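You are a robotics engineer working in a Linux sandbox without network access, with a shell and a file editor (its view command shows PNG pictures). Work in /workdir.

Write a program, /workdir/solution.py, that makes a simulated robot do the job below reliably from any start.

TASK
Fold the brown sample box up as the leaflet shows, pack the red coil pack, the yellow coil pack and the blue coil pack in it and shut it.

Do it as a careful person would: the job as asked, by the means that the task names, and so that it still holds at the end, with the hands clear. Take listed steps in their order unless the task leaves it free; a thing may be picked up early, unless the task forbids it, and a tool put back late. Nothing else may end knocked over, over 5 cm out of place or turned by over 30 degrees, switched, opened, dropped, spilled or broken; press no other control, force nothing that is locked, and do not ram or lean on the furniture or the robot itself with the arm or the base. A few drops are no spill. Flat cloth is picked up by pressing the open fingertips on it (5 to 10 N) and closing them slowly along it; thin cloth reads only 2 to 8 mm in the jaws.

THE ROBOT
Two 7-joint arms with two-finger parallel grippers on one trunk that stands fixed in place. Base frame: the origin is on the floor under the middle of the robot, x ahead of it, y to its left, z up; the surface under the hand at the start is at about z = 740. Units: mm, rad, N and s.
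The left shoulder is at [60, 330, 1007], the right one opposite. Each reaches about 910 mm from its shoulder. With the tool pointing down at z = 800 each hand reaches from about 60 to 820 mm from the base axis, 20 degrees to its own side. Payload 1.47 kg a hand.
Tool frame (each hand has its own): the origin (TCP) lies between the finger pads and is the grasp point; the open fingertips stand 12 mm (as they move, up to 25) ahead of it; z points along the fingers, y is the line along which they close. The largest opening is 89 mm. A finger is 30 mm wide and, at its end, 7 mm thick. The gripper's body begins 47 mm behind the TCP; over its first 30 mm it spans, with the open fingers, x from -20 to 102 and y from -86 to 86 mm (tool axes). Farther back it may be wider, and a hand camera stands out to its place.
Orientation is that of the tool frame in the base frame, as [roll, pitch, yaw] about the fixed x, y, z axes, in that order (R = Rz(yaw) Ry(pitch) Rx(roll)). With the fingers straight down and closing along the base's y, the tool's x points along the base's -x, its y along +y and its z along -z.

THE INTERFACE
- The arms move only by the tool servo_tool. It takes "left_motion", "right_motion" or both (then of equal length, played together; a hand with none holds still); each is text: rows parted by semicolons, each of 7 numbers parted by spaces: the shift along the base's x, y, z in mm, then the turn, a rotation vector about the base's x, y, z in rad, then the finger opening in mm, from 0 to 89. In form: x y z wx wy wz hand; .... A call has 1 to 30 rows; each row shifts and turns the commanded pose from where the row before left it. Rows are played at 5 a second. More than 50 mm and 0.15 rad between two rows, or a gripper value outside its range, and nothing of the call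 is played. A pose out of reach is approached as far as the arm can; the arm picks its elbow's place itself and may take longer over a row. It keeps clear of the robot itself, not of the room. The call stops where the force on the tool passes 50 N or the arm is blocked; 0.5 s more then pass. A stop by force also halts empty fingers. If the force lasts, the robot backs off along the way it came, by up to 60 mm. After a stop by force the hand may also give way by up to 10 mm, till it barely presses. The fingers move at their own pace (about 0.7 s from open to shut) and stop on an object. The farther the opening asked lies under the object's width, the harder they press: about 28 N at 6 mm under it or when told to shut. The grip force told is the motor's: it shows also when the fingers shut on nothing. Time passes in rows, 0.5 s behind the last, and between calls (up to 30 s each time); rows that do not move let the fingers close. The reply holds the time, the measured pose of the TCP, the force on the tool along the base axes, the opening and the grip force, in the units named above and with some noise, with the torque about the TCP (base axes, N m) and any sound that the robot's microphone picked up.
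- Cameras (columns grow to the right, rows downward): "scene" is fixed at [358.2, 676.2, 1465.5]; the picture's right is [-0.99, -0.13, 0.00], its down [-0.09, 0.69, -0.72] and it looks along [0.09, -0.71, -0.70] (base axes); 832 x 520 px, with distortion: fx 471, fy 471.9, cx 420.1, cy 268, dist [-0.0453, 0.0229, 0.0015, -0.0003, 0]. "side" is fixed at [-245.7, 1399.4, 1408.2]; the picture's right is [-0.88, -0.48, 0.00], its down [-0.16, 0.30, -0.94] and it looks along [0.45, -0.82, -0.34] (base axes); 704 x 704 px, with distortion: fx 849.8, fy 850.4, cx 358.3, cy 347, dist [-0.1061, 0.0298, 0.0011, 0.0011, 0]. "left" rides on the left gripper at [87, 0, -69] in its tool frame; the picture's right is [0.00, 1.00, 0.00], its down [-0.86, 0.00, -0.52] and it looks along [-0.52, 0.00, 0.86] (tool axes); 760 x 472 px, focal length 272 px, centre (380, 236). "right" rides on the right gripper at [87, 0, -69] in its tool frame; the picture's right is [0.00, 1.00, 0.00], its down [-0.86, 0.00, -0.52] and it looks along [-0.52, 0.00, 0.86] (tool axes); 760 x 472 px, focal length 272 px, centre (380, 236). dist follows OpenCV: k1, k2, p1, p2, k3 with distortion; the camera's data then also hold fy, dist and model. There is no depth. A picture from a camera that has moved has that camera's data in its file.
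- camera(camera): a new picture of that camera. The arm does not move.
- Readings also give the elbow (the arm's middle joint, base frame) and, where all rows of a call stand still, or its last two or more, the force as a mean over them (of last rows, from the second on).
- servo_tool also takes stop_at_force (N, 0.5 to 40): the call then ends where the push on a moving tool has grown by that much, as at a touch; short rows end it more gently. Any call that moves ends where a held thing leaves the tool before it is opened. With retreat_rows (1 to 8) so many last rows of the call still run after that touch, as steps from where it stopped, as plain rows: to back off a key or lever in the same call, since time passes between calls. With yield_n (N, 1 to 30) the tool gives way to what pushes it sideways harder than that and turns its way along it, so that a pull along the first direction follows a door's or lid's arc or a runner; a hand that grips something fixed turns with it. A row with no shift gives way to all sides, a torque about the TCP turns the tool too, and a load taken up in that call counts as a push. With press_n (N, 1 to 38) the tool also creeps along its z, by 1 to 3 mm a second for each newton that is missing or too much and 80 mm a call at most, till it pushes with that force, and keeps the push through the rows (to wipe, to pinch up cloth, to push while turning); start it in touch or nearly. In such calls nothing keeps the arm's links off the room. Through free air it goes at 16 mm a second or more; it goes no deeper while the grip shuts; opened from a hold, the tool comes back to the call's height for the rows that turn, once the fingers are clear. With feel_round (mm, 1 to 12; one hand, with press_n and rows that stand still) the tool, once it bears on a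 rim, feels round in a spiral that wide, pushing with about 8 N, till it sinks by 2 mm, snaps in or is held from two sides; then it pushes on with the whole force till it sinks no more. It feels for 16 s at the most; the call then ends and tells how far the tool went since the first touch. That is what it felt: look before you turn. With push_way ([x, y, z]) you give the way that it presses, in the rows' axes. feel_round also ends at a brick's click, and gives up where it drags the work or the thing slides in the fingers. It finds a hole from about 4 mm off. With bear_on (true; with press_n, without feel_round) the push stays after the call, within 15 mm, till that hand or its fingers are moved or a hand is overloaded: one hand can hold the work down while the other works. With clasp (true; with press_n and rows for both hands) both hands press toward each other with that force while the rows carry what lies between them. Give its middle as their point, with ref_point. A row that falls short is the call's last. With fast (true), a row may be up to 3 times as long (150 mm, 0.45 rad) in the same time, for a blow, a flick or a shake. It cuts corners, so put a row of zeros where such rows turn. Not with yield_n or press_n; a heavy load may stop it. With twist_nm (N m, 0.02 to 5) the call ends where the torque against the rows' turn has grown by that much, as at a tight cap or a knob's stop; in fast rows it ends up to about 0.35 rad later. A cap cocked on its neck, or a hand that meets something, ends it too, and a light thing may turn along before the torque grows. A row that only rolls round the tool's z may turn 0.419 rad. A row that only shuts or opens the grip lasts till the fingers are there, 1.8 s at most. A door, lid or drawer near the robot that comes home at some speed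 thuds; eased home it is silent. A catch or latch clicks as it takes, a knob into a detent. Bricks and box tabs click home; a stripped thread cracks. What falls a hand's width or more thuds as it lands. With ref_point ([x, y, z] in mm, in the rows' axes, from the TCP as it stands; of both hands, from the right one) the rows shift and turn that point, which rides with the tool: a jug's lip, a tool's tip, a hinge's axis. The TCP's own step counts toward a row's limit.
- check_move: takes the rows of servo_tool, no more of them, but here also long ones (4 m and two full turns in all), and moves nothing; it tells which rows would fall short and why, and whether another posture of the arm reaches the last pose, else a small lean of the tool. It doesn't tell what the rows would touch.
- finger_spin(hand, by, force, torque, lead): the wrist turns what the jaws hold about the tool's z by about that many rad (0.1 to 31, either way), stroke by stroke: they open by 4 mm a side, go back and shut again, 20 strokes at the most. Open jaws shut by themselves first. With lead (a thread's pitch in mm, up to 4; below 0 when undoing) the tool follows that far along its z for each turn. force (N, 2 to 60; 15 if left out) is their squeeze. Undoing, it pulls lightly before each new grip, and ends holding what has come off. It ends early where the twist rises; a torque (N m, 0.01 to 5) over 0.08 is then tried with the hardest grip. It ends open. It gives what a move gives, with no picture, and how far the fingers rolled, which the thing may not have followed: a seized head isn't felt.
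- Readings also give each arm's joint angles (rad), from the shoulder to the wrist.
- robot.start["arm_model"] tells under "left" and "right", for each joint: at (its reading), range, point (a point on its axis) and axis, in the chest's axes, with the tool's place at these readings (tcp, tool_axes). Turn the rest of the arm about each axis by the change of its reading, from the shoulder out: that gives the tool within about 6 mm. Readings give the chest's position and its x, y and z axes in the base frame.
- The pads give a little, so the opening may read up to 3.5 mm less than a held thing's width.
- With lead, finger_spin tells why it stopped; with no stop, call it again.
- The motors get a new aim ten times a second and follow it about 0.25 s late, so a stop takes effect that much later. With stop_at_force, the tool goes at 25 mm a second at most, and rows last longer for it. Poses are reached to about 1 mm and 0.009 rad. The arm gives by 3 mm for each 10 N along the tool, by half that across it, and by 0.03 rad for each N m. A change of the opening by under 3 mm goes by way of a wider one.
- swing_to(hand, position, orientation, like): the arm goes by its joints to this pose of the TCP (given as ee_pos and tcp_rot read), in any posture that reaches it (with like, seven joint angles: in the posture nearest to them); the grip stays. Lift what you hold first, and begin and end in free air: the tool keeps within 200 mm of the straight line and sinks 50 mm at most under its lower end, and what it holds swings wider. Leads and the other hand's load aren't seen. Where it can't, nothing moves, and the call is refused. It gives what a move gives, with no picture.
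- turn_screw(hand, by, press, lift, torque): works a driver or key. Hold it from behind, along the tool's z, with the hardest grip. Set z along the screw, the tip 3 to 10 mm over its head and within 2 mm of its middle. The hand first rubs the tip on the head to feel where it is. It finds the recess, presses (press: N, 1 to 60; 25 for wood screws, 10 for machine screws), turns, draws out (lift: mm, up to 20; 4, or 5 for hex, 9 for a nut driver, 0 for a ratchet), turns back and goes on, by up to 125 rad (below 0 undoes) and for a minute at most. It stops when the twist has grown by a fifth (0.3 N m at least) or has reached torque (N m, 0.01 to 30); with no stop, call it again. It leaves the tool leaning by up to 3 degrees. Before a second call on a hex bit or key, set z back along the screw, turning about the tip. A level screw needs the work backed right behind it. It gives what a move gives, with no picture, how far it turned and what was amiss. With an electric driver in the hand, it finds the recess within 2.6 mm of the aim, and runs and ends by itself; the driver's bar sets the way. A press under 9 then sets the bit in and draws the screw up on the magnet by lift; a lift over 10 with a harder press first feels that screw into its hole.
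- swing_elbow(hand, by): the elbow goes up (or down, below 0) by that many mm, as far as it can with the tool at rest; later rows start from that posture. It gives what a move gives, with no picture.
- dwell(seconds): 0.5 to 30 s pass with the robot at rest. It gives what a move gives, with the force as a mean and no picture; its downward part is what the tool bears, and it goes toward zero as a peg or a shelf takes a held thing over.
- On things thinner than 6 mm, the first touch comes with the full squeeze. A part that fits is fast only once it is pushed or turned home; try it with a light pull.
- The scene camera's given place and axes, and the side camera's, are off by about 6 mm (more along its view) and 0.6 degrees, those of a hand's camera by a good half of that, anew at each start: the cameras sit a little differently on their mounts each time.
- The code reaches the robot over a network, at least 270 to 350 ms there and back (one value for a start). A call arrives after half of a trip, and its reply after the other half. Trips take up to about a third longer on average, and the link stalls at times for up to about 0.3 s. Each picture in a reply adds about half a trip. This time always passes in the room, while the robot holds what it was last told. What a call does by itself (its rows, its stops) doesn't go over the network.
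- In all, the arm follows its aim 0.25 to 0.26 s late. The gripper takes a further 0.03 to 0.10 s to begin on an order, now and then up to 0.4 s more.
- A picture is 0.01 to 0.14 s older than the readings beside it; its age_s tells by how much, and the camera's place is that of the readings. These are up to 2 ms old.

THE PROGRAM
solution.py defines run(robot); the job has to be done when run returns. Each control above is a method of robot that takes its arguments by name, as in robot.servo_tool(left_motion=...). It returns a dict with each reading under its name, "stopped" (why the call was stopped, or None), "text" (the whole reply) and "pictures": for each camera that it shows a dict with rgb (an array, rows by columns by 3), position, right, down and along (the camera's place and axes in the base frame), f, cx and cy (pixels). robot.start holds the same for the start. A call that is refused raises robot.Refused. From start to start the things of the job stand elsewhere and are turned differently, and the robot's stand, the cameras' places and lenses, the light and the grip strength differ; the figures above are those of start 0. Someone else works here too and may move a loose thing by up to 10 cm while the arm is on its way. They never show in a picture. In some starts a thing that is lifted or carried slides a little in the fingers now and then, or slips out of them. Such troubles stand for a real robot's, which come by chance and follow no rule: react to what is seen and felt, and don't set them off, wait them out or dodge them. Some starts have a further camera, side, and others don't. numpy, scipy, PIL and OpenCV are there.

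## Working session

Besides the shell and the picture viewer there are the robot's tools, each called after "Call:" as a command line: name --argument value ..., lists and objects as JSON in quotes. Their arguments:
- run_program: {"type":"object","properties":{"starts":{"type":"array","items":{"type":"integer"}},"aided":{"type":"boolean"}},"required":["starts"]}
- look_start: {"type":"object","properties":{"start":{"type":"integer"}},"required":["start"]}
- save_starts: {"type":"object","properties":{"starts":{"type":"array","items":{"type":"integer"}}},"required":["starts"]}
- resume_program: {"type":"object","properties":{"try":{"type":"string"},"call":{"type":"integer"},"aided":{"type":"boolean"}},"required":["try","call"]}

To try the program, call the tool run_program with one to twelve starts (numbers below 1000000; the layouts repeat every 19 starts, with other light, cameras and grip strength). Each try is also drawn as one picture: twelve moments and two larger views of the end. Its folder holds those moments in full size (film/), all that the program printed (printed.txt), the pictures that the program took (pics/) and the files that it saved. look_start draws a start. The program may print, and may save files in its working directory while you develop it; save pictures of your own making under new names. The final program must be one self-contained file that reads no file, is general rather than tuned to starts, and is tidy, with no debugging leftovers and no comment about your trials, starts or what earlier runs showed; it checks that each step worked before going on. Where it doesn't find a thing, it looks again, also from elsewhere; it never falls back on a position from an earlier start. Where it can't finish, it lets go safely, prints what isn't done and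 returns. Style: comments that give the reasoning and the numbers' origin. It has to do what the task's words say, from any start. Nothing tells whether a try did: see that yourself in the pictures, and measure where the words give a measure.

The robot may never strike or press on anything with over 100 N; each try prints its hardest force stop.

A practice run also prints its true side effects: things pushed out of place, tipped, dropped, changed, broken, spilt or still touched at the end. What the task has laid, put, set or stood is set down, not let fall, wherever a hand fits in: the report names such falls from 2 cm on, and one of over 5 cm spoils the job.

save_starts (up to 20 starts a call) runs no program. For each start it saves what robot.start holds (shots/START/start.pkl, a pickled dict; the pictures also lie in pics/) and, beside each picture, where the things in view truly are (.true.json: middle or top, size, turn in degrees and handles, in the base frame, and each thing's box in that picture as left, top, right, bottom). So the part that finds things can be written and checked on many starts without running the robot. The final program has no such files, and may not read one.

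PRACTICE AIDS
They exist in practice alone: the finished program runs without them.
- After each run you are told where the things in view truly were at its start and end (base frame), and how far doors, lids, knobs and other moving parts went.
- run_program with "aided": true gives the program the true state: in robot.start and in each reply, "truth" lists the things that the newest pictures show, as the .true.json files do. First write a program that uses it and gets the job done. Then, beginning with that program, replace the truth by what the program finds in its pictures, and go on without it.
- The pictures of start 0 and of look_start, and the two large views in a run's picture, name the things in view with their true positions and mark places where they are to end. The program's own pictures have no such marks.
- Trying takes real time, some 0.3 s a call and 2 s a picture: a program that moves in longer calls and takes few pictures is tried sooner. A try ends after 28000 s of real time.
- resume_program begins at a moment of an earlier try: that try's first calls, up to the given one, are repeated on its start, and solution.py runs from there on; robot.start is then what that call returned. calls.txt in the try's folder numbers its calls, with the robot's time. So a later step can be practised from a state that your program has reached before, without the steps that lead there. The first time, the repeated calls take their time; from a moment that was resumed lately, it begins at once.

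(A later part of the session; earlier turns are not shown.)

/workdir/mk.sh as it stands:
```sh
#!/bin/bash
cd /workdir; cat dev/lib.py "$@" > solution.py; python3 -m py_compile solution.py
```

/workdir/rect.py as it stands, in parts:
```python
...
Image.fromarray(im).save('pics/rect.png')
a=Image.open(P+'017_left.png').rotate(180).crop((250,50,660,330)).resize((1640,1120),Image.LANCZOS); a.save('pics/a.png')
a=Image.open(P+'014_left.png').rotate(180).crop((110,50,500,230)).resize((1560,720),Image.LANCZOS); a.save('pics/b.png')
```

Call:
run_program --starts '[0]' --aided true

```text
start 0: the program ran to its end; ended at 43 s after 25 calls; force stops 0; side effects: none; picture: runs/003_start0/film.png
truly, at the start (base frame, mm): brown sample box middle [401.0, 12.0, 741.0], turned -7.0 degrees; red coil pack middle [563.0, -335.0, 757.0], turned 69.0 degrees; brown sample box inside top [401.0, 13.0, 743.0], turned -7.0 degrees; yellow coil pack middle [503.0, -308.0, 757.0], turned 64.0 degrees; blue coil pack middle [442.0, -282.0, 757.0], turned 68.0 degrees; sample board middle [503.0, -308.0, 743.0], turned 67.0 degrees; brown sample box back wall middle [415.0, 126.0, 741.0], turned to -0.0 degrees (shut 90.0, open 0.0); brown sample box left side middle [291.0, 25.0, 741.0], turned to 0.0 degrees (shut 90.0, open 0.0); brown sample box right side middle [511.0, -2.0, 741.0], turned to 0.0 degrees (shut 90.0, open 0.0); brown sample box left back ear middle [305.0, 140.0, 741.0], turned to 0.0 degrees (shut 90.0, open 0.0); brown sample box front wall middle [386.0, -103.0, 741.0], turned to -0.0 degrees (shut 90.0, open 0.0); brown sample box right back ear middle [525.0, 112.0, 741.0], turned to 0.0 degrees (shut 90.0, open 0.0); brown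 sample box wall top middle [383.0, -131.0, 741.0], turned to -0.0 degrees (shut 90.0, open 0.0); brown sample box left front ear middle [277.0, -91.0, 741.0], turned to -0.0 degrees (shut 90.0, open 0.0); brown sample box right front ear middle [496.0, -119.0, 741.0], turned to -0.0 degrees (shut 90.0, open 0.0); brown sample box inner wall middle [380.0, -157.0, 741.0], turned to 0.0 degrees (shut 90.0, open 0.0)
truly, at the end (base frame, mm): brown sample box middle [401.0, 12.0, 741.0], turned -7.0 degrees; red coil pack middle [563.0, -335.0, 757.0], turned 69.0 degrees; brown sample box inside top [401.0, 13.0, 743.0], turned -7.0 degrees; yellow coil pack middle [503.0, -308.0, 757.0], turned 64.0 degrees; blue coil pack middle [442.0, -282.0, 757.0], turned 68.0 degrees; brown sample box back wall middle [415.0, 126.0, 741.0], turned to -0.0 degrees (shut 90.0, open 0.0); brown sample box front wall middle [386.0, -103.0, 741.0], turned to -0.0 degrees (shut 90.0, open 0.0); brown sample box wall top middle [383.0, -131.0, 741.0], turned to -0.0 degrees (shut 90.0, open 0.0); brown sample box left back ear middle [305.0, 140.0, 741.0], turned to 0.0 degrees (shut 90.0, open 0.0); brown sample box inner wall middle [380.0, -157.0, 741.0], turned to 0.0 degrees (shut 90.0, open 0.0); brown sample box left side middle [291.0, 25.0, 741.0], turned to 0.0 degrees (shut 90.0, open 0.0); brown sample box right front ear middle [496.0, -119.0, 741.0], turned to -0.0 degrees (shut 90.0, open 0.0); brown sample box right back ear middle [525.0, 112.0, 741.0], turned to 0.0 degrees (shut 90.0, open 0.0); brown sample box right side middle [511.0, -2.0, 741.0], turned to 0.0 degrees (shut 90.0, open 0.0); brown sample box left front ear middle [277.0, -91.0, 741.0], turned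 to -0.0 degrees (shut 90.0, open 0.0); brown sample box lid middle [429.0, 236.0, 741.0], turned to 0.0 degrees (shut 90.0, open 0.0)
truly, parts that move: brown sample box back wall turns from 90 (shut) to 0 (open) degrees: -0 at the start, -0 to -0 on the way, -0 at the end; brown sample box left side turns from 90 (shut) to 0 (open) degrees: 0 at the start, 0 to 0 on the way, 0 at the end; brown sample box right side turns from 90 (shut) to 0 (open) degrees: 0 at the start, 0 to 0 on the way, 0 at the end; brown sample box left back ear turns from 90 (shut) to 0 (open) degrees: 0 at the start, 0 to 0 on the way, 0 at the end; brown sample box front wall turns from 90 (shut) to 0 (open) degrees: -0 at the start, -0 to -0 on the way, -0 at the end; brown sample box right back ear turns from 90 (shut) to 0 (open) degrees: 0 at the start, 0 to 0 on the way, 0 at the end; brown sample box wall top turns from 90 (shut) to 0 (open) degrees: -0 at the start, -0 to -0 on the way, -0 at the end; brown sample box left front ear turns from 90 (shut) to 0 (open) degrees: -0 at the start, -0 to -0 on the way, -0 at the end
[ 0.1  0.3 -0.2] o89  |  | [401.0, 12.0, 741.0] -7.0 0
touch          t14 r p[ 140.  -117.5  120.8] F[0.4 0.  0.3] o89  |  | [401.0, 12.0, 741.0] -7.0 0
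t: 13.6
left_ee_pos: [394.6, 77.2, 884.1]
left_tcp_rot: [-3.079, 0.368, 1.778]
left_contact_force: [0.1, -0.4, 0.6]
left_still pressing with: 20
left_torque: [0.0, 0.01, 0.01]
left_opening: 0.0
left_grasp_force: 22.5
left_joint angles: [2.255, -2.026, -1.175, 2.431, -1.566, 1.792, -3.06]
left_elbow: [269.9, 510.6, 896.4]
right_ee_pos: [485.5, -107.0, 878.1]
right_tcp_rot: [3.021, -0.016, -1.915]
right_contact_force: [0.4, 0.0, 0.3]
right_torque: [0.01, -0.03, -0.02]
right_opening: 88.8
right_grasp_force: 0.1
right_joint angles: [-0.585, 0.443, 1.136, 2.023, -0.368, 1.047, 2.653]
right_elbow: [208.4, -371.1, 1263.5]
right joints allow a turn about the tool's z of: [0.524, -6.283]
chest position: [-0.1, 0.2, 1006.9]
chest axes: [[1.0, 0.0, 0.0], [0.0, 1.0, 0.0], [0.0, 0.0, 1.0]]
still          t15 r p[ 141.  -117.4  120.7] F[ 0.3  0.7 -0.4] o89  |  | [401.0, 12.0, 741.0] -7.0 0
up             t17 r p[ 141.  -117.4  120.8] F[ 0.4 -1.1 -0.2] o89  |  | [401.0, 12.0, 741.0] -7.0 0
up             t19 r p[ 140.9 -117.2  121.8] F[-0.2  0.9 -0.1] o89  |  | [401.0, 12.0, 741.0] -7.0 0
up             t20 r p[ 140.9 -117.3  121.8] F[-0.3 -0.5  0.1] o89  |  | [401.0, 12.0, 741.0] -7.0 0
edge           t26 r p[ 124.5 -117.9  121.7] F[-0.7  0.2 -0.2] o89  |  | [401.0, 12.0, 741.0] -7.0 0
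still          t28 r p[ 124.6 -118.   121.6] F[-1.5  0.3  0.3] o89  |  | [401.0, 12.0, 741.0] -7.0 0
lift           t30 r p[ 116.2 -118.   125.4] F[ 0.1 -0.1  0.6] o89  |  | [401.0, 12.0, 741.0] -7.0 0
lift           t32 r p[ 108.  -117.7  129.7] F[-0.2  0.3  0.1] o89  |  | [401.0, 12.0, 741.0] -7.0 0
lift           t34 r p[  99.1 -118.3  133.5] F[ 0.1  0.1 -0.4] o89  |  | [401.0, 12.0, 741.0] -7.0 0
lift           t35 r p[  90.6 -118.2  137.5] F[ 0.9  0.3 -1.4] o89  |  | [401.0, 12.0, 741.0] -7.0 0
lift           t37 r p[  82.9 -118.2  141.5] F[-0.4  0.3 -0.1] o89  |  | [401.0, 12.0, 741.0] -7.0 0
lift           t39 r p[  73.8 -118.3  145.5] F[-0.5 -0.9 -1.4] o89  |  | [401.0, 12.0, 741.0] -7.0 0
lift           t40 r p[  65.5 -118.   149.9] F[ 0.1  0.3 -0.4] o89  |  | [401.0, 12.0, 741.0] -7.0 0
lift           t42 r p[  57.2 -118.2  153.7] F[-0.3  0.1 -0.1] o89  |  | [401.0, 12.0, 741.0] -7.0 0
end            t42 l p[-14.4  64.  144.1] F[-0.1  0.4 -0.4] o0 r p[  15.5 -108.5  171. ] F[-0.3  0.1 -0.1] o89  |  | [401.0, 12.0, 741.0] -7.0 0
```

```bash
cd /workdir; cat $(ls -d runs/* | tail -1)/printed.txt | grep -v -E '^(left_|right_|chest)'; ls $(ls -d runs/* | tail -1)/pics
```

```text
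   ! left hand out of reach, approached as far as the arm can: row 11 (row 11: joint 7 at its end (1 is at the shoulder); short by 4.0 mm and 0.035 rad)
   ! left hand out of reach, approached as far as the arm can: row 1 (row 1: joint 2, 7 at its end (1 is at the shoulder); short by 10.0 mm and 0.017 rad)
above          t6 l p[-10.9  56.7 137.9] F[-0.4 -0.7  0.8] o0  |  | [401.0, 12.0, 741.0] -7.0 0
touch          t9 l p[-12.   55.6 123.4] F[ 0.4 -1.2 -0.3] o0  |  | [401.0, 12.0, 741.0] -7.0 0
   ! left hand out of reach, approached as far as the arm can: row 1 (row 1: joint 2, 7 at its end (1 is at the shoulder); short by 0.0 mm and 0.0 rad)
bear           t10 l p[-12.9  55.3 121.4] F[0.9 0.  0.1] o0  |  | [401.0, 12.0, 741.0] -7.0 0
t: 9.7
left hand out of reach, approached as far as the arm can: row 1 (row 1: joint 2, 7 at its end (1 is at the shoulder); short by 0.0 mm and 0.0 rad)
left joints allow a turn about the tool's z of: [0.0, -6.109]
above          t10 r p[ 140.2 -118.6  135.5] F[ 0.1  0.3 -0.2] o89  |  | [401.0, 12.0, 741.0] -7.0 0
touch          t14 r p[ 140.  -117.5  120.8] F[0.4 0.  0.3] o89  |  | [401.0, 12.0, 741.0] -7.0 0
t: 13.6
right joints allow a turn about the tool's z of: [0.524, -6.283]
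still          t15 r p[ 141.  -117.4  120.7] F[ 0.3  0.7 -0.4] o89  |  | [401.0, 12.0, 741.0] -7.0 0
up             t17 r p[ 141.  -117.4  120.8] F[ 0.4 -1.1 -0.2] o89  |  | [401.0, 12.0, 741.0] -7.0 0
up             t19 r p[ 140.9 -117.2  121.8] F[-0.2  0.9 -0.1] o89  |  | [401.0, 12.0, 741.0] -7.0 0
up             t20 r p[ 140.9 -117.3  121.8] F[-0.3 -0.5  0.1] o89  |  | [401.0, 12.0, 741.0] -7.0 0
edge           t26 r p[ 124.5 -117.9  121.7] F[-0.7  0.2 -0.2] o89  |  | [401.0, 12.0, 741.0] -7.0 0
still          t28 r p[ 124.6 -118.   121.6] F[-1.5  0.3  0.3] o89  |  | [401.0, 12.0, 741.0] -7.0 0
lift           t30 r p[ 116.2 -118.   125.4] F[ 0.1 -0.1  0.6] o89  |  | [401.0, 12.0, 741.0] -7.0 0
lift           t32 r p[ 108.  -117.7  129.7] F[-0.2  0.3  0.1] o89  |  | [401.0, 12.0, 741.0] -7.0 0
lift           t34 r p[  99.1 -118.3  133.5] F[ 0.1  0.1 -0.4] o89  |  | [401.0, 12.0, 741.0] -7.0 0
lift           t35 r p[  90.6 -118.2  137.5] F[ 0.9  0.3 -1.4] o89  |  | [401.0, 12.0, 741.0] -7.0 0
lift           t37 r p[  82.9 -118.2  141.5] F[-0.4  0.3 -0.1] o89  |  | [401.0, 12.0, 741.0] -7.0 0
lift           t39 r p[  73.8 -118.3  145.5] F[-0.5 -0.9 -1.4] o89  |  | [401.0, 12.0, 741.0] -7.0 0
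lift           t40 r p[  65.5 -118.   149.9] F[ 0.1  0.3 -0.4] o89  |  | [401.0, 12.0, 741.0] -7.0 0
lift           t42 r p[  57.2 -118.2  153.7] F[-0.3  0.1 -0.1] o89  |  | [401.0, 12.0, 741.0] -7.0 0
end            t42 l p[-14.4  64.  144.1] F[-0.1  0.4 -0.4] o0 r p[  15.5 -108.5  171. ] F[-0.3  0.1 -0.1] o89  |  | [401.0, 12.0, 741.0] -7.0 0
000_left.json
000_left.png
000_right.json
000_right.png
000_scene.json
000_scene.png
000_side.json
000_side.png
013_right.json
013_right.png
014_scene.json
014_scene.png
015_left.json
015_left.png
019_right.json
019_right.png
030_right.json
030_right.png
031_scene.json
031_scene.png
```

```bash
cd /workdir; cat > dev/lib.py <<'E'
import numpy as np
from scipy.spatial.transform import Rotation as Ro

HANDS = ('left', 'right')
X, Y, Z = np.eye(3)
def rot(axis, deg):
    a = np.array(axis, float)
    return Ro.from_rotvec(a / np.linalg.norm(a) * np.radians(deg)).as_matrix()
def tip_ahead(op):
    s = (op / 2 - 9.0) / 55.0
    return 55.0 * np.sqrt(1 - s * s) - 30.0
def att_matrix(a):
    """a = (yaw of camera side, lean of the wrist toward x, toward y), degrees"""
    return Ro.from_rotvec(np.radians([-a[2], a[1], 0.0])).as_matrix() @ rot(Z, a[0]) @ np.diag([1.0, -1.0, -1.0])
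def att_of(R, near):
    up = -R[:, 2]; n = np.hypot(up[0], up[1])
    lean = np.degrees(np.arctan2(n, up[2])) * up[:2] / max(n, 1e-9)
    x = (Ro.from_rotvec(np.radians([lean[1], -lean[0], 0.0])).as_matrix() @ R)[:, 0]
    yaw = np.degrees(np.arctan2(x[1], x[0]))
    return np.r_[near + (yaw - near + 180) % 360 - 180, lean]

class Rig:
    def __init__(s, robot):
        s.robot = robot; s.last = robot.start; s.cmd = {}
        s.frame(0, 0, 0); s.T = {}
        s.note(robot.start)
        for h in HANDS:
            q = s.last[h + '_joint angles']; p = s.last[h + '_ee_pos']; sg = 1 if h == 'left' else -1
            near = np.degrees(np.arctan2(p[1] - 330 * sg, p[0] - 60) + sg * q[6])
            op = s.last[h + '_opening']
            s.cmd[h] = np.r_[p, near, 0, 0, 89 if op > 87 else 0 if op < 5 else op]; s.sync(h)
    def note(s, r):
        if 'left_ee_pos' in r: s.last = r
        for t in r.get('truth', []) or []:
            s.T[t['name'].replace('brown sample box', 'box').replace('box ', '')] = dict(t, at=r['t'])
        return r
    def meas(s, h):
        return np.array(s.last[h + '_ee_pos'], float), Ro.from_euler('xyz', s.last[h + '_tcp_rot']).as_matrix()
    def sync(s, h):
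        p, R = s.meas(h); s.cmd[h] = np.r_[p, att_of(R, s.cmd[h][3]), s.cmd[h][6]]
    def force(s, h): return s.B.T @ np.array(s.last[h + '_contact_force'])
    def frame(s, x, y, yaw, z=740.0):
        s.o = np.array([x, y, z], float); s.B = rot(Z, yaw); s.yaw = yaw
    def pose(s, p, att, op, f=0, dx=0.0, dy=0.0, dz=0.0):
        """box-frame pose of the fingertips (f=0: between them; +-1: the pad edge of that finger) -> base pose"""
        a = np.r_[att[0] + s.yaw, (s.B @ np.r_[att[1], att[2], 0.0])[:2]]
        at = np.array([dx, f * op / 2 + dy, tip_ahead(op) + dz])
        return np.r_[s.o + s.B @ np.array(p, float) - att_matrix(a) @ at, a, op]
    def where(s, h, f=0):
        p, R = s.meas(h); op = s.last[h + '_opening']
        return s.B.T @ (p + R @ np.array([0, f * op / 2, tip_ahead(op)]) - s.o)
    def shifted(s, h, d=(0, 0, 0), op=None):
        c = s.cmd[h].copy(); c[:3] += s.B @ np.array(d, float)
        if op is not None: c[6] = op
        return c
    def move(s, left=None, right=None, step=40.0, turn=7.5, settle=0, **kw):
        ways = {h: (w if isinstance(w, list) else [w]) for h, w in (('left', left), ('right', right)) if w is not None}
        track = {h: [s.cmd[h]] for h in ways}
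        for i in range(max(len(w) for w in ways.values())):
            goal = {h: w[min(i, len(w) - 1)] for h, w in ways.items()}
            d = {h: goal[h] - track[h][-1] for h in ways}
            k = max(int(np.ceil(max(np.linalg.norm(e[:3]) / step, (abs(e[3]) + np.linalg.norm(e[4:6])) / turn, 1e-6) - 1e-9)) for e in d.values())
            for h in ways:
                a = track[h][-1]
                track[h] += [np.r_[(a + d[h] * j / k)[:6], goal[h][6]] for j in range(1, k + 1)]
        for h in ways: track[h] += [track[h][-1]] * settle
        rows = {h: [np.r_[b[:3] - a[:3], Ro.from_matrix(att_matrix(b[3:6]) @ att_matrix(a[3:6]).T).as_rotvec(), b[6]] for a, b in zip(t, t[1:])] for h, t in track.items()}
        N = len(rows[next(iter(ways))])
        if 'push_way' in kw: kw['push_way'] = [float(v) for v in s.B @ np.array(kw['push_way'], float)]
        for a in range(0, N, 30):
            r = s.note(s.robot.servo_tool(**{h + '_motion': ';'.join(' '.join('%.5f' % v for v in row) for row in rows[h][a:a + 30]) for h in ways}, **kw))
            for h in ways: s.cmd[h] = track[h][min(a + 30, N)].copy()
            extra = [l for l in r['text'].split('\n') if not l.startswith(('left_', 'right_', 'chest', 't:', 'left joints', 'right joints'))]
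            if extra: print('   !', ' | '.join(extra)[:260])
            if r['stopped']: break
        if r['stopped'] or 'press_n' in kw or 'out of reach' in r['text']:
            for h in ways: s.sync(h)
        return r
    def cam(s, *cs):
        for c in cs: r = s.note(s.robot.camera(camera=c))
        return r
    def ang(s):
        now = s.last['t']
        return ' '.join('%s=%.0f%s' % (''.join(w[0] for w in k.split()) if ' ' in k else k, t['now'], '' if t['at'] == now else '?') for k, t in sorted(s.T.items()) if 'now' in t and abs(t['now']) > 0.6)
    def log(s, tag, h=None, f=0):
        b = s.T.get('box', {}); fm = lambda v: ','.join('%.1f' % x for x in v)
        out = '%s t%.0f ' % (tag, s.last['t'])
        for hh in ([h] if h else HANDS):
            out += '%s(%s) F(%s) o%.0f ' % (hh[0], fm(s.where(hh, f)), fm(s.force(hh)), s.last[hh + '_opening'])
        print(out, '|', s.ang(), '|', *['%.0f' % v for v in b.get('centre', [])], b.get('yaw'), b.get('tilt') or '')
    def joints(s):
        for h in HANDS: print('   q', h, np.round(np.degrees(s.last[h + '_joint angles'])).astype(int), s.last[h + '_elbow'])
E
cat > dev/e0.py <<'E'
def run(robot):
    g = Rig(robot); g.joints()
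    for yaw, op in ((-180, 89), (-90, 89), (-90, 0)):
        g.move(left=g.pose((450, 120, 180), (yaw, 0, 0), op), right=g.pose((450, -80, 260), (-90, 0, -55), 89), settle=4)
        g.cam('right'); print(g.last['left_ee_pos'], g.last['left_tcp_rot'], g.last['left_opening']); g.joints()
    for yaw, op in ((-180, 89), (-90, 89), (-90, 30), (-90, 0)):
        g.move(left=g.pose((450, 40, 200), (yaw, 0, 0), op), right=g.pose((450, -30, 280), (-90, 0, -55), 89), settle=4)
        g.cam('right'); print(g.last['left_ee_pos'], g.last['left_tcp_rot'], g.last['left_opening'])
E
sed -i 's/g.pose((450, 40, 200)/g.pose((450, 80, 200)/; s/(450, -30, 280)/(450, -30, 270)/' dev/e0.py
cat > last.sh <<'E'
#!/bin/bash
cd /workdir; d=$(ls -d runs/* | sort -V | tail -1); echo $d; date; cat $d/printed.txt; ls $d/pics | grep png | tr '\n' ' '
E
chmod +x last.sh; ./mk.sh dev/e0.py
```

```text
(no output)
```

Call:
run_program --starts '[0]'

```text
start 0: the program ran to its end; ended at 28 s after 14 calls; force stops 0; side effects: none; picture: runs/004_start0/film.png
truly, at the start (base frame, mm): brown sample box middle [401.0, 12.0, 741.0], turned -7.0 degrees; red coil pack middle [563.0, -335.0, 757.0], turned 69.0 degrees; brown sample box inside top [401.0, 13.0, 743.0], turned -7.0 degrees; yellow coil pack middle [503.0, -308.0, 757.0], turned 64.0 degrees; blue coil pack middle [442.0, -282.0, 757.0], turned 68.0 degrees; sample board middle [503.0, -308.0, 743.0], turned 67.0 degrees; brown sample box back wall middle [415.0, 126.0, 741.0], turned to -0.0 degrees (shut 90.0, open 0.0); brown sample box left side middle [291.0, 25.0, 741.0], turned to 0.0 degrees (shut 90.0, open 0.0); brown sample box right side middle [511.0, -2.0, 741.0], turned to 0.0 degrees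 (shut 90.0, open 0.0); brown sample box left back ear middle [305.0, 140.0, 741.0], turned to 0.0 degrees (shut 90.0, open 0.0); brown sample box front wall middle [386.0, -103.0, 741.0], turned to -0.0 degrees (shut 90.0, open 0.0); brown sample box right back ear middle [525.0, 112.0, 741.0], turned to 0.0 degrees (shut 90.0, open 0.0); brown sample box wall top middle [383.0, -131.0, 741.0], turned to -0.0 degrees (shut 90.0, open 0.0); brown sample box left front ear middle [277.0, -91.0, 741.0], turned to -0.0 degrees (shut 90.0, open 0.0); brown sample box right front ear middle [496.0, -119.0, 741.0], turned to -0.0 degrees (shut 90.0, open 0.0); brown sample box inner wall middle [380.0, -157.0, 741.0], turned to 0.0 degrees (shut 90.0, open 0.0)
truly, at the end (base frame, mm): brown sample box middle [401.0, 12.0, 741.0], turned -7.0 degrees; red coil pack middle [563.0, -335.0, 757.0], turned 69.0 degrees; brown sample box inside top [401.0, 13.0, 743.0], turned -7.0 degrees; yellow coil pack middle [503.0, -308.0, 757.0], turned 64.0 degrees; blue coil pack middle [442.0, -282.0, 757.0], turned 68.0 degrees; brown sample box back wall middle [415.0, 126.0, 741.0], turned to -0.0 degrees (shut 90.0, open 0.0); brown sample box right back ear middle [525.0, 112.0, 741.0], turned to 0.0 degrees (shut 90.0, open 0.0); brown sample box right side middle [511.0, -2.0, 741.0], turned to 0.0 degrees (shut 90.0, open 0.0); brown sample box left back ear middle [305.0, 140.0, 741.0], turned to 0.0 degrees (shut 90.0, open 0.0); brown sample box lid middle [429.0, 236.0, 741.0], turned to 0.0 degrees (shut 90.0, open 0.0); brown sample box right lid wing middle [529.0, 227.0, 741.0], turned to 0.0 degrees (shut 90.0, open 0.0); brown sample box left side middle [291.0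, 25.0, 741.0], turned to 0.0 degrees (shut 90.0, open 0.0); brown sample box front wall middle [386.0, -103.0, 741.0], turned to -0.0 degrees (shut 90.0, open 0.0); brown sample box right front ear middle [496.0, -119.0, 741.0], turned to -0.0 degrees (shut 90.0, open 0.0); brown sample box wall top middle [383.0, -131.0, 741.0], turned to -0.0 degrees (shut 90.0, open 0.0); brown sample box left lid wing middle [329.0, 252.0, 741.0], turned to 0.0 degrees (shut 90.0, open 0.0)
truly, parts that move: brown sample box back wall turns from 90 (shut) to 0 (open) degrees: -0 at the start, -0 to -0 on the way, -0 at the end; brown sample box left side turns from 90 (shut) to 0 (open) degrees: 0 at the start, 0 to 0 on the way, 0 at the end; brown sample box right side turns from 90 (shut) to 0 (open) degrees: 0 at the start, 0 to 0 on the way, 0 at the end; brown sample box left back ear turns from 90 (shut) to 0 (open) degrees: 0 at the start, 0 to 0 on the way, 0 at the end; brown sample box front wall turns from 90 (shut) to 0 (open) degrees: -0 at the start, -0 to -0 on the way, -0 at the end; brown sample box right back ear turns from 90 (shut) to 0 (open) degrees: 0 at the start, 0 to 0 on the way, 0 at the end; brown sample box wall top turns from 90 (shut) to 0 (open) degrees: -0 at the start, -0 to -0 on the way, -0 at the end; brown sample box left front ear turns from 90 (shut) to 0 (open) degrees: -0 at the start, -0 to -0 on the way, -0 at the end
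   q left [  40   -8    1  107    0   81 -139] [68.8, 320.6, 1305.6]
   q right [-71 -27  44 123  19  77 145] [62.5, -225.8, 1283.2]
[449.7, 120.8, 932.9] [-3.142, 0.0, 3.141] 89.0
   q left [  34   -3   -6  126    0   57 -151] [94.4, 314.4, 1300.1]
   q right [-36 -14  43 134  70  72  62] [56.9, -281.4, 1300.0]
[449.7, 120.5, 932.9] [3.14, 0.001, -1.567] 89.0
   q left [ 31  -3  -3 126   0  57 -61] [95.5, 314.2, 1302.9]
   q right [-36 -14  43 134  70  72  62] [52.1, -281.1, 1297.3]
[448.7, 120.4, 944.4] [3.141, -0.001, -1.567] 0.1
   q left [ 31  -4  -3 125   0  59 -61] [89.6, 315.8, 1303.7]
   q right [-36 -14  43 134  70  72  62] [52.1, -281.1, 1297.3]
[450.2, 81.1, 952.0] [-3.142, 0.0, -3.14] 88.9
[449.7, 80.6, 951.8] [3.14, 0.002, -1.569] 88.9
[449.4, 80.8, 965.0] [-3.141, 0.0, -1.569] 29.6
[449.4, 81.0, 964.0] [-3.141, 0.0, -1.569] 0.1
```

```bash
cd /workdir; ./last.sh | tail -1
```

```text
000_left.png 000_right.png 000_scene.png 000_side.png 003_right.png 005_right.png 008_right.png 010_right.png 013_right.png 015_right.png 017_right.png 
```

```bash
cd /workdir; cat > dev/viz.py <<'E'
import numpy as np, json, cv2, glob, sys, os
from PIL import Image
def load(path):
    c=json.load(open(path[:-4]+'.json')); c['rgb']=np.array(Image.open(path).convert('RGB')); return c
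def proj(c,X):
    d=X-np.array(c['position']); z=d@np.array(c['along'])
    x=(d@np.array(c['right']))/z; y=(d@np.array(c['down']))/z
    if 'dist' in c:
        k1,k2,p1,p2,k3=c['dist']; r2=x*x+y*y; k=1+k1*r2+k2*r2*r2
        x,y=x*k+2*p1*x*y+p2*(r2+2*x*x), y*k+p1*(r2+2*y*y)+2*p2*x*y
    return c['cx']+c['f']*x, c['cy']+c.get('fy',c['f'])*y
E
python3 - <<'E'
import sys; sys.path.insert(0,'dev')
from viz import *
out=[]
for n,p in (('003',[449.7,120.8,932.9]),('005',[449.7,120.5,932.9]),('008',[448.7,120.4,944.4])):
    c=load(f'runs/004_start0/pics/{n}_right.png'); S=2.5
    U,W=np.meshgrid(np.arange(-120,120,1/S),np.arange(240,-40,-1/S))
    X=np.array(p)+U[...,None]*[1,0,0]+W[...,None]*[0,0,1]
    x,y=proj(c,X); im=cv2.remap(c['rgb'],x.astype('f4'),y.astype('f4'),cv2.INTER_CUBIC)
    for u in range(-100,101,20):
        cv2.putText(im,str(u),(int((u+120)*S)-10,12),0,0.4,(255,255,0))
        for w in range(-20,221,20): cv2.circle(im,(int((u+120)*S),int((240-w)*S)),1,(255,0,0),-1)
    for w in range(-20,221,20): cv2.putText(im,str(w),(0,int((240-w)*S)+4),0,0.4,(255,255,0))
    out.append(im)
Image.fromarray(np.hstack(out)).save('pics/a.png')
E
```

```text
(no output)
```

View /workdir/pics/a.png

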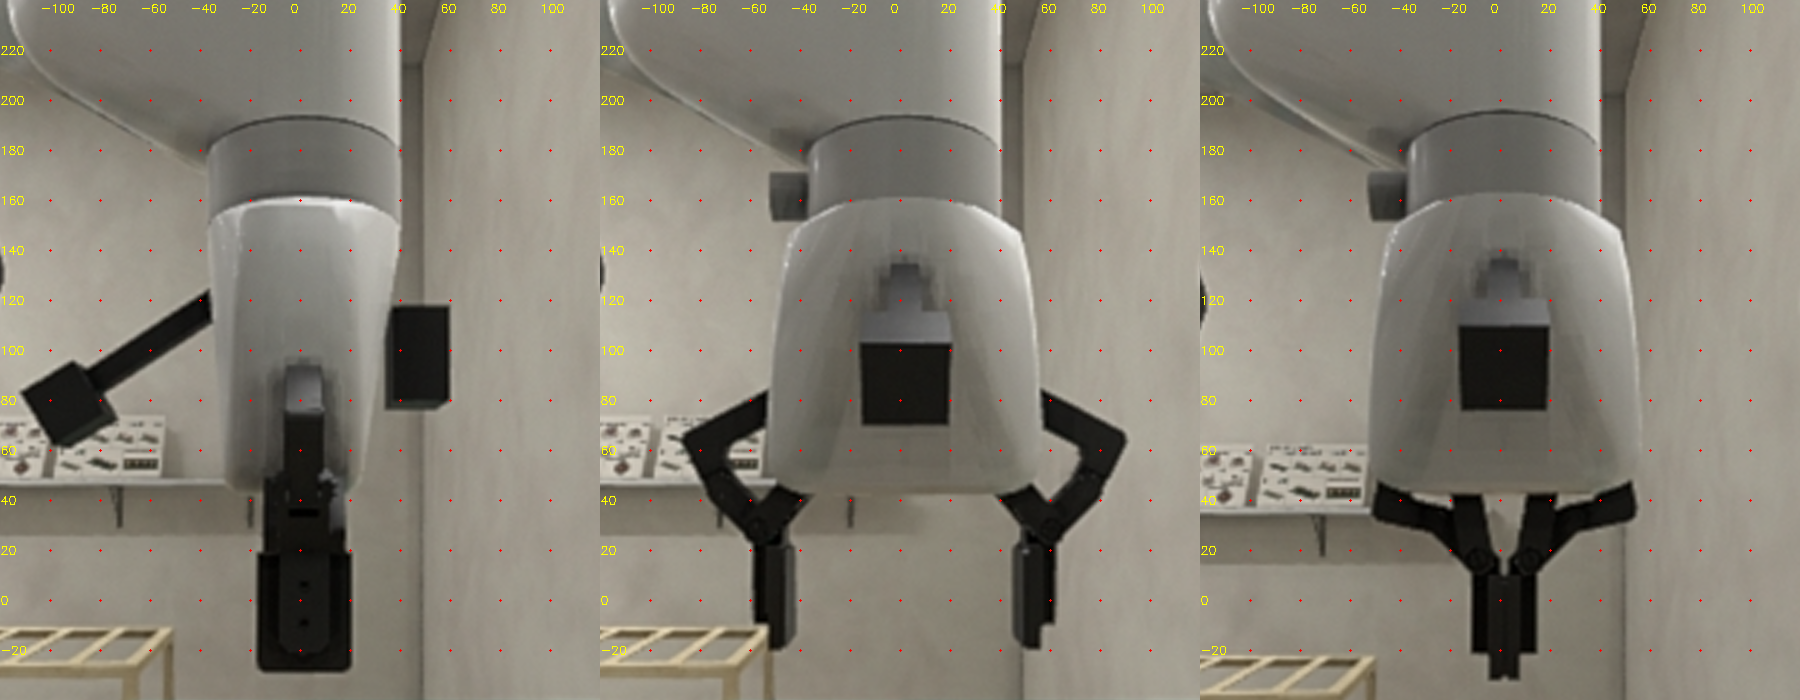

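```bash
cd /workdir
cat > dev/e1.py <<'E'
def run(robot):
    g = Rig(robot); g.frame(401, 12, -7)
    AL = (90, 0, 25); AR = (-90, 8, 0)
    g.move(left=g.pose((-10, 65, 200), AL, 0), right=g.pose((145, -45, 200), AR, 89, -1))
    g.move(left=g.pose((-10, 65, 15), AL, 0), right=g.pose((145, -45, 10), AR, 89, -1), settle=2)
    g.log('above', 'left'); g.joints()
    g.move(left=g.shifted('left', (0, 0, -15)), step=2, stop_at_force=4); g.log('touch', 'left')
    r = g.move(left=g.shifted('left'), settle=4, press_n=20, push_way=(0, 0, -1), bear_on=True); g.log('bear', 'left')
    g.log('above', 'right', -1)
    r = g.move(right=g.shifted('right', (0, 0, -15)), step=1, stop_at_force=3); g.log('touch', 'right', -1)
    g.move(right=g.shifted('right'), settle=3); g.log('still', 'right', -1)
    for i in range(2):
        g.move(right=g.shifted('right', (0, 0, 0.3)), settle=3); g.log('up', 'right', -1)
    g.move(right=g.shifted('right', (-16, 0, 0)), step=1, stop_at_force=4); g.log('edge', 'right', -1)
    g.move(right=g.shifted('right'), settle=3); g.log('still', 'right', -1)
    g.cam('right')
    for i in range(8):
        g.move(right=g.shifted('right', (0, 0, 4)), step=1, press_n=5, push_way=(-1, 0, 0)); g.log('lift', 'right', -1)
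    g.cam('right', 'scene'); g.log('end')
E
./mk.sh dev/e1.py
```

```text
(no output)
```

Call:
run_program --starts '[0]' --aided true

```text
start 0: the program crashed; ended at 30 s after 12 calls; force stops 0; side effects: sample box is still touched; sample box right side is still touched; picture: runs/005_start0/film.png
truly, at the start (base frame, mm): brown sample box middle [401.0, 12.0, 741.0], turned -7.0 degrees; red coil pack middle [563.0, -335.0, 757.0], turned 69.0 degrees; brown sample box inside top [401.0, 13.0, 743.0], turned -7.0 degrees; yellow coil pack middle [503.0, -308.0, 757.0], turned 64.0 degrees; blue coil pack middle [442.0, -282.0, 757.0], turned 68.0 degrees; sample board middle [503.0, -308.0, 743.0], turned 67.0 degrees; brown sample box back wall middle [415.0, 126.0, 741.0], turned to -0.0 degrees (shut 90.0, open 0.0); brown sample box left side middle [291.0, 25.0, 741.0], turned to 0.0 degrees (shut 90.0, open 0.0); brown sample box right side middle [511.0, -2.0, 741.0], turned to 0.0 degrees (shut 90.0, open 0.0); brown sample box left back ear middle [305.0, 140.0, 741.0], turned to 0.0 degrees (shut 90.0, open 0.0); brown sample box front wall middle [386.0, -103.0, 741.0], turned to -0.0 degrees (shut 90.0, open 0.0); brown sample box right back ear middle [525.0, 112.0, 741.0], turned to 0.0 degrees (shut 90.0, open 0.0); brown sample box wall top middle [383.0, -131.0, 741.0], turned to -0.0 degrees (shut 90.0, open 0.0); brown sample box left front ear middle [277.0, -91.0, 741.0], turned to -0.0 degrees (shut 90.0, open 0.0); brown sample box right front ear middle [496.0, -119.0, 741.0], turned to -0.0 degrees (shut 90.0, open 0.0); brown sample box inner wall middle [380.0, -157.0, 741.0], turned to 0.0 degrees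 (shut 90.0, open 0.0)
truly, at the end (base frame, mm): brown sample box middle [401.0, 11.0, 741.0], turned -7.0 degrees; red coil pack middle [563.0, -335.0, 757.0], turned 69.0 degrees; brown sample box inside top [401.0, 13.0, 743.0], turned -7.0 degrees; yellow coil pack middle [503.0, -308.0, 757.0], turned 64.0 degrees; blue coil pack middle [442.0, -282.0, 757.0], turned 68.0 degrees; brown sample box right side middle [511.0, -2.0, 741.0], turned to 0.0 degrees (shut 90.0, open 0.0); brown sample box back wall middle [416.0, 126.0, 741.0], turned to 0.1 degrees (shut 90.0, open 0.0); brown sample box right front ear middle [496.0, -119.0, 742.0], turned to -0.0 degrees (shut 90.0, open 0.0); brown sample box left back ear middle [306.0, 139.0, 742.0], turned to 0.1 degrees (shut 90.0, open 0.0); brown sample box front wall middle [387.0, -104.0, 742.0], turned to -0.0 degrees (shut 90.0, open 0.0); brown sample box right back ear middle [525.0, 112.0, 741.0], turned to 0.1 degrees (shut 90.0, open 0.0); brown sample box left side middle [291.0, 25.0, 742.0], turned to 0.1 degrees (shut 90.0, open 0.0); brown sample box wall top middle [383.0, -131.0, 742.0], turned to -0.0 degrees (shut 90.0, open 0.0); brown sample box lid middle [429.0, 236.0, 742.0], turned to -0.1 degrees (shut 90.0, open 0.0); brown sample box inner wall middle [380.0, -158.0, 742.0], turned to -0.0 degrees (shut 90.0, open 0.0); brown sample box left lid wing middle [330.0, 251.0, 742.0], turned to 0.0 degrees (shut 90.0, open 0.0)
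truly, parts that move: brown sample box back wall turns from 90 (shut) to 0 (open) degrees: -0 at the start, -0 to 0.1 on the way, 0.1 at the end; brown sample box left side turns from 90 (shut) to 0 (open) degrees: 0 at the start, 0 to 0.1 on the way, 0.1 at the end; brown sample box right side turns from 90 (shut) to 0 (open) degrees: 0 at the start, 0 to 0.1 on the way, 0 at the end; brown sample box left back ear turns from 90 (shut) to 0 (open) degrees: 0 at the start, 0 to 0.1 on the way, 0.1 at the end; brown sample box front wall turns from 90 (shut) to 0 (open) degrees: -0 at the start, -0 to -0 on the way, -0 at the end; brown sample box right back ear turns from 90 (shut) to 0 (open) degrees: 0 at the start, 0 to 0.1 on the way, 0.1 at the end; brown sample box wall top turns from 90 (shut) to 0 (open) degrees: -0 at the start, -0 to -0 on the way, -0 at the end; brown sample box left front ear turns from 90 (shut) to 0 (open) degrees: -0 at the start, -0 to -0 on the way, -0 at the end
above t12 l(-9.2,65.0,14.2) F(0.2,-0.3,0.5) o0  |  | 401 12 741 -7.0 
   q left [ 15  10  15 144  53  26  65] [156.6, 291.9, 1287.3]
   q right [-15  46  53 107 -38  55 153] [296.4, -348.6, 1189.0]
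   ! stopped in row 5 (left hand): the force on the tool changed by as much as was asked; the commanded pose now lies on the row's line, as far along as the tool got
touch t14 l(-8.9,64.7,9.4) F(-0.5,1.0,0.4) o0  |  | 401 12 741 -7.0 
bear t16 l(-8.9,64.5,8.8) F(-7.0,2.3,19.5) o0  |  | 401 11 741 -7.0 
above t16 r(143.6,-42.9,9.8) F(0.7,-0.3,-0.7) o89  |  | 401 11 741 -7.0 
   ! stopped in row 12 (right hand): the force on the tool changed by as much as was asked; the commanded pose now lies on the row's line, as far along as the tool got
touch t19 r(143.5,-42.6,0.8) F(-0.9,0.6,0.9) o89  |  | 401 11 741 -7.0 
still t21 r(143.9,-42.7,0.8) F(0.3,-0.4,0.5) o89  |  | 401 11 741 -7.0 
up t22 r(143.9,-42.7,0.8) F(-0.3,-0.3,0.7) o89  |  | 401 11 741 -7.0 
up t24 r(143.9,-42.8,0.8) F(0.1,0.4,1.2) o89  |  | 401 11 741 -7.0 
   ! stopped in row 14 (right hand): the force on the tool changed by as much as was asked; the commanded pose now lies on the row's line, as far along as the tool got
edge t28 r(132.7,-42.7,2.9) F(-0.2,-0.8,1.7) o89  |  | 401 11 741 -7.0 
still t30 r(133.1,-42.7,2.6) F(0.6,0.4,3.5) o89  |  | 401 11 741 -7.0 
Traceback (most recent call last):
  File "solution.py", line 108, in run
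    g.cam('right')
    ~~~~~^^^^^^^^^
  File "solution.py", line 80, in cam
    for c in cs: r = s.note(s.robot.camera(camera=c))
                     ~~~~~~^^^^^^^^^^^^^^^^^^^^^^^^^^
  File "solution.py", line 35, in note
    s.T[t['name'].replace('brown sample box', 'box').replace('box ', '')] = dict(t, at=r['t'])
                                                                                       ~^^^^^
KeyError: 't'
```

```bash
cd /workdir; ./last.sh | head -16;
```

```text
runs/005_start0
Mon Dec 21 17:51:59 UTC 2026
above t12 l(-9.2,65.0,14.2) F(0.2,-0.3,0.5) o0  |  | 401 12 741 -7.0 
   q left [ 15  10  15 144  53  26  65] [156.6, 291.9, 1287.3]
   q right [-15  46  53 107 -38  55 153] [296.4, -348.6, 1189.0]
   ! stopped in row 5 (left hand): the force on the tool changed by as much as was asked; the commanded pose now lies on the row's line, as far along as the tool got
touch t14 l(-8.9,64.7,9.4) F(-0.5,1.0,0.4) o0  |  | 401 12 741 -7.0 
bear t16 l(-8.9,64.5,8.8) F(-7.0,2.3,19.5) o0  |  | 401 11 741 -7.0 
above t16 r(143.6,-42.9,9.8) F(0.7,-0.3,-0.7) o89  |  | 401 11 741 -7.0 
   ! stopped in row 12 (right hand): the force on the tool changed by as much as was asked; the commanded pose now lies on the row's line, as far along as the tool got
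touch t19 r(143.5,-42.6,0.8) F(-0.9,0.6,0.9) o89  |  | 401 11 741 -7.0 
still t21 r(143.9,-42.7,0.8) F(0.3,-0.4,0.5) o89  |  | 401 11 741 -7.0 
up t22 r(143.9,-42.7,0.8) F(-0.3,-0.3,0.7) o89  |  | 401 11 741 -7.0 
up t24 r(143.9,-42.8,0.8) F(0.1,0.4,1.2) o89  |  | 401 11 741 -7.0 
   ! stopped in row 14 (right hand): the force on the tool changed by as much as was asked; the commanded pose now lies on the row's line, as far along as the tool got
edge t28 r(132.7,-42.7,2.9) F(-0.2,-0.8,1.7) o89  |  | 401 11 741 -7.0 
```

```bash
cd /workdir; sed -i "s/at=r\['t'\]/at=s.last['t']/; s/if extra: print('   !', ' | '.join(extra)\[:260\])/extra = [l for l in extra if 'changed by as much' not in l]\n            if extra: print('   !', ' | '.join(extra)[:200])/" dev/lib.py
cat > dev/e1.py <<'E'
def run(robot):
    g = Rig(robot); g.frame(401, 12, -7)
    AL = (90, 0, 25); AR = (-90, 8, 0)
    g.move(left=g.pose((-10, 65, 200), AL, 0), right=g.pose((145, -45, 200), AR, 89, -1))
    g.move(left=g.pose((-10, 65, 15), AL, 0), right=g.pose((145, -45, 50), AR, 89, -1), settle=2)
    g.move(left=g.shifted('left', (0, 0, -15)), step=2, stop_at_force=4)
    r = g.move(left=g.shifted('left'), settle=4, press_n=20, push_way=(0, 0, -1), bear_on=True); g.log('bear', 'left')
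    g.cam('right')
    for name, att, op, f, u0 in (('A', (-90, 3, 0), 89, -1, 139), ('B', (-90, 0, 0), 0, 0, 146), ('C', (-90, 15, 0), 0, 0, 146), ('D', (-90, -10, 0), 0, 0, 148), ('E', (0, 0, 0), 0, 0, 154), ('F', (0, 8, 0), 0, 0, 154)):
        g.move(right=[g.pose((u0, -30, 40), att, op, f), g.pose((u0, -30, 8), att, op, f)], settle=2)
        g.move(right=g.shifted('right', (0, 0, -15)), step=2, stop_at_force=3); g.log(name + ' table', 'right', f)
        g.move(right=g.shifted('right', (0, 0, -0.5)))
        g.move(right=g.shifted('right', (-10, 0, 0)), step=1, stop_at_force=4); g.log('  edge', 'right', f)
        g.move(right=g.shifted('right', (-0.5, 0, 0)), settle=4); g.log('  more', 'right', f)
        for i in range(2):
            g.move(right=g.shifted('right', (0, 0, 4)), step=1, press_n=5, push_way=(-1, 0, 0)); g.log('  lift', 'right', f)
        g.move(right=[g.shifted('right', (25, 0, 0)), g.shifted('right', (25, 0, 30))]); g.log('  off', 'right', f)
E
./mk.sh dev/e1.py
```

```text
(no output)
```

Call:
run_program --starts '[0]' --aided true

```text
start 0: the program ran to its end; ended at 104 s after 54 calls; force stops 0; side effects: sample box is still touched; picture: runs/006_start0/film.png
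truly, at the start (base frame, mm): brown sample box middle [401.0, 12.0, 741.0], turned -7.0 degrees; red coil pack middle [563.0, -335.0, 757.0], turned 69.0 degrees; brown sample box inside top [401.0, 13.0, 743.0], turned -7.0 degrees; yellow coil pack middle [503.0, -308.0, 757.0], turned 64.0 degrees; blue coil pack middle [442.0, -282.0, 757.0], turned 68.0 degrees; sample board middle [503.0, -308.0, 743.0], turned 67.0 degrees; brown sample box back wall middle [415.0, 126.0, 741.0], turned to -0.0 degrees (shut 90.0, open 0.0); brown sample box left side middle [291.0, 25.0, 741.0], turned to 0.0 degrees (shut 90.0, open 0.0); brown sample box right side middle [511.0, -2.0, 741.0], turned to 0.0 degrees (shut 90.0, open 0.0); brown sample box left back ear middle [305.0, 140.0, 741.0], turned to 0.0 degrees (shut 90.0, open 0.0); brown sample box front wall middle [386.0, -103.0, 741.0], turned to -0.0 degrees (shut 90.0, open 0.0); brown sample box right back ear middle [525.0, 112.0, 741.0], turned to 0.0 degrees (shut 90.0, open 0.0); brown sample box wall top middle [383.0, -131.0, 741.0], turned to -0.0 degrees (shut 90.0, open 0.0); brown sample box left front ear middle [277.0, -91.0, 741.0], turned to -0.0 degrees (shut 90.0, open 0.0); brown sample box right front ear middle [496.0, -119.0, 741.0], turned to -0.0 degrees (shut 90.0, open 0.0); brown sample box inner wall middle [380.0, -157.0, 741.0], turned to 0.0 degrees (shut 90.0, open 0.0)
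truly, at the end (base frame, mm): brown sample box middle [401.0, 10.0, 741.0], turned -8.0 degrees; red coil pack middle [563.0, -335.0, 757.0], turned 69.0 degrees; brown sample box inside top [402.0, 12.0, 743.0], turned -8.0 degrees; yellow coil pack middle [503.0, -308.0, 757.0], turned 64.0 degrees; blue coil pack middle [442.0, -282.0, 757.0], turned 68.0 degrees; brown sample box back wall middle [417.0, 125.0, 741.0], turned to 0.2 degrees (shut 90.0, open 0.0); brown sample box right side middle [511.0, -5.0, 742.0], turned to 0.7 degrees (shut 90.0, open 0.0); brown sample box left back ear middle [308.0, 139.0, 742.0], turned to 0.1 degrees (shut 90.0, open 0.0); brown sample box right front ear middle [495.0, -121.0, 742.0], turned to -0.0 degrees (shut 90.0, open 0.0); brown sample box right back ear middle [527.0, 109.0, 742.0], turned to 0.1 degrees (shut 90.0, open 0.0); brown sample box left side middle [292.0, 25.0, 742.0], turned to 0.1 degrees (shut 90.0, open 0.0); brown sample box lid middle [433.0, 234.0, 742.0], turned to -0.2 degrees (shut 90.0, open 0.0); brown sample box left lid wing middle [333.0, 251.0, 742.0], turned to -0.0 degrees (shut 90.0, open 0.0); brown sample box right lid wing middle [533.0, 223.0, 742.0], turned to -0.0 degrees (shut 90.0, open 0.0); brown sample box front wall middle [385.0, -105.0, 742.0], turned to -0.0 degrees (shut 90.0, open 0.0); brown sample box wall top middle [381.0, -132.0, 742.0], turned to -0.0 degrees (shut 90.0, open 0.0)
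truly, parts that move: brown sample box back wall turns from 90 (shut) to 0 (open) degrees: -0 at the start, -0 to 0.2 on the way, 0.2 at the end; brown sample box left side turns from 90 (shut) to 0 (open) degrees: 0 at the start, 0 to 0.1 on the way, 0.1 at the end; brown sample box right side turns from 90 (shut) to 0 (open) degrees: 0 at the start, 0 to 7.1 on the way, 0.7 at the end; brown sample box left back ear turns from 90 (shut) to 0 (open) degrees: 0 at the start, 0 to 0.1 on the way, 0.1 at the end; brown sample box front wall turns from 90 (shut) to 0 (open) degrees: -0 at the start, -0 to -0 on the way, -0 at the end; brown sample box right back ear turns from 90 (shut) to 0 (open) degrees: 0 at the start, 0 to 0.1 on the way, 0.1 at the end; brown sample box wall top turns from 90 (shut) to 0 (open) degrees: -0 at the start, -0 to -0 on the way, -0 at the end; brown sample box left front ear turns from 90 (shut) to 0 (open) degrees: -0 at the start, -0 to -0 on the way, -0 at the end
-1.7,1.9) o89  |  | 401 11 741 -7.0 
  lift t27 r(133.9,-29.0,3.2) F(4.7,-1.0,-0.9) o89  | rs=4 | 401 11 741 -7.0 
  lift t29 r(133.5,-29.5,6.2) F(3.7,-0.1,-1.8) o89  | rs=7 | 401 11 741 -7.0 
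  off t30 r(156.8,-28.7,37.7) F(0.4,-0.1,0.4) o89  |  | 401 11 741 -7.0 
B table t34 r(143.8,-29.0,0.3) F(-0.4,-0.9,-0.2) o0  |  | 401 11 741 -7.0 
  edge t38 r(141.8,-29.5,0.0) F(0.1,-1.1,2.8) o0  |  | 401 11 741 -7.0 
  more t40 r(141.8,-29.5,0.0) F(0.8,-0.9,2.8) o0  |  | 401 11 741 -7.0 
  lift t42 r(140.1,-30.2,2.2) F(4.5,1.0,-0.8) o0  | rs=3 | 401 11 741 -7.0 
  lift t43 r(139.9,-30.5,5.2) F(4.5,-0.3,-0.9) o0  | rs=6 | 401 11 741 -8.0 
  off t45 r(163.3,-28.6,36.8) F(0.7,-0.1,-0.3) o0  | rs=1 | 401 11 741 -8.0 
C table t50 r(143.7,-28.5,1.3) F(0.4,0.0,0.5) o0  | rs=1 | 401 11 741 -8.0 
  edge t53 r(140.4,-28.2,1.2) F(0.4,-0.1,-0.4) o0  |  | 401 11 741 -8.0 
  more t55 r(141.0,-28.2,1.1) F(1.3,1.0,1.9) o0  |  | 401 11 741 -8.0 
  lift t56 r(134.5,-28.9,5.0) F(-0.5,0.0,0.2) o0  |  | 401 11 741 -8.0 
  lift t58 r(125.4,-29.0,8.5) F(0.3,0.3,0.1) o0  |  | 401 11 741 -8.0 
  off t59 r(151.3,-28.4,39.1) F(0.5,-0.3,-0.1) o0  |  | 401 11 741 -8.0 
D table t64 r(148.3,-29.4,0.9) F(-0.2,-1.2,0.2) o0  |  | 401 11 741 -8.0 
  edge t67 r(146.1,-30.6,0.7) F(-1.8,-1.0,4.0) o0  |  | 401 11 741 -8.0 
  more t69 r(146.1,-30.5,0.7) F(-0.6,-1.9,3.5) o0  |  | 401 11 741 -8.0 
  lift t70 r(137.5,-30.2,4.0) F(-0.3,0.6,0.1) o0  |  | 401 11 741 -8.0 
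  lift t72 r(129.0,-29.7,8.5) F(0.1,0.4,-0.6) o0  |  | 401 11 741 -8.0 
  off t74 r(154.0,-29.4,37.9) F(0.4,-0.3,0.2) o0  |  | 401 11 741 -8.0 
E table t80 r(153.8,-31.2,0.1) F(1.1,0.0,-0.4) o0  |  | 401 10 741 -8.0 
  edge t84 r(149.8,-31.1,0.0) F(1.8,-0.2,0.9) o0  |  | 401 10 741 -8.0 
  more t86 r(149.8,-31.1,-0.1) F(0.9,-0.3,1.7) o0  |  | 402 10 741 -8.0 
  lift t87 r(149.3,-32.0,2.8) F(5.0,0.3,-1.5) o0  | rs=3 | 401 10 741 -8.0 
  lift t89 r(148.8,-32.2,5.7) F(4.8,-0.2,-2.3) o0  | rs=6 | 401 10 741 -8.0 
  off t90 r(173.0,-31.5,37.1) F(0.2,0.0,-0.4) o0  | rs=1 | 401 10 741 -8.0 
F table t94 r(153.3,-27.9,9.5) F(-1.1,-0.1,0.8) o0  | rs=1 | 401 10 741 -8.0 
  edge t98 r(142.5,-29.0,9.2) F(0.7,-0.3,-0.5) o0  | rs=1 | 401 10 741 -8.0 
  more t100 r(142.5,-29.0,9.1) F(0.1,-0.1,-0.6) o0  | rs=1 | 401 10 741 -8.0 
  lift t101 r(133.3,-28.7,13.3) F(0.5,0.2,-0.1) o0  | rs=1 | 401 10 741 -8.0 
  lift t103 r(125.2,-28.7,17.4) F(1.0,0.0,0.2) o0  | rs=1 | 401 10 741 -8.0 
  off t104 r(149.9,-29.2,46.5) F(0.8,-0.5,-0.4) o0  | rs=1 | 401 10 741 -8.0
```

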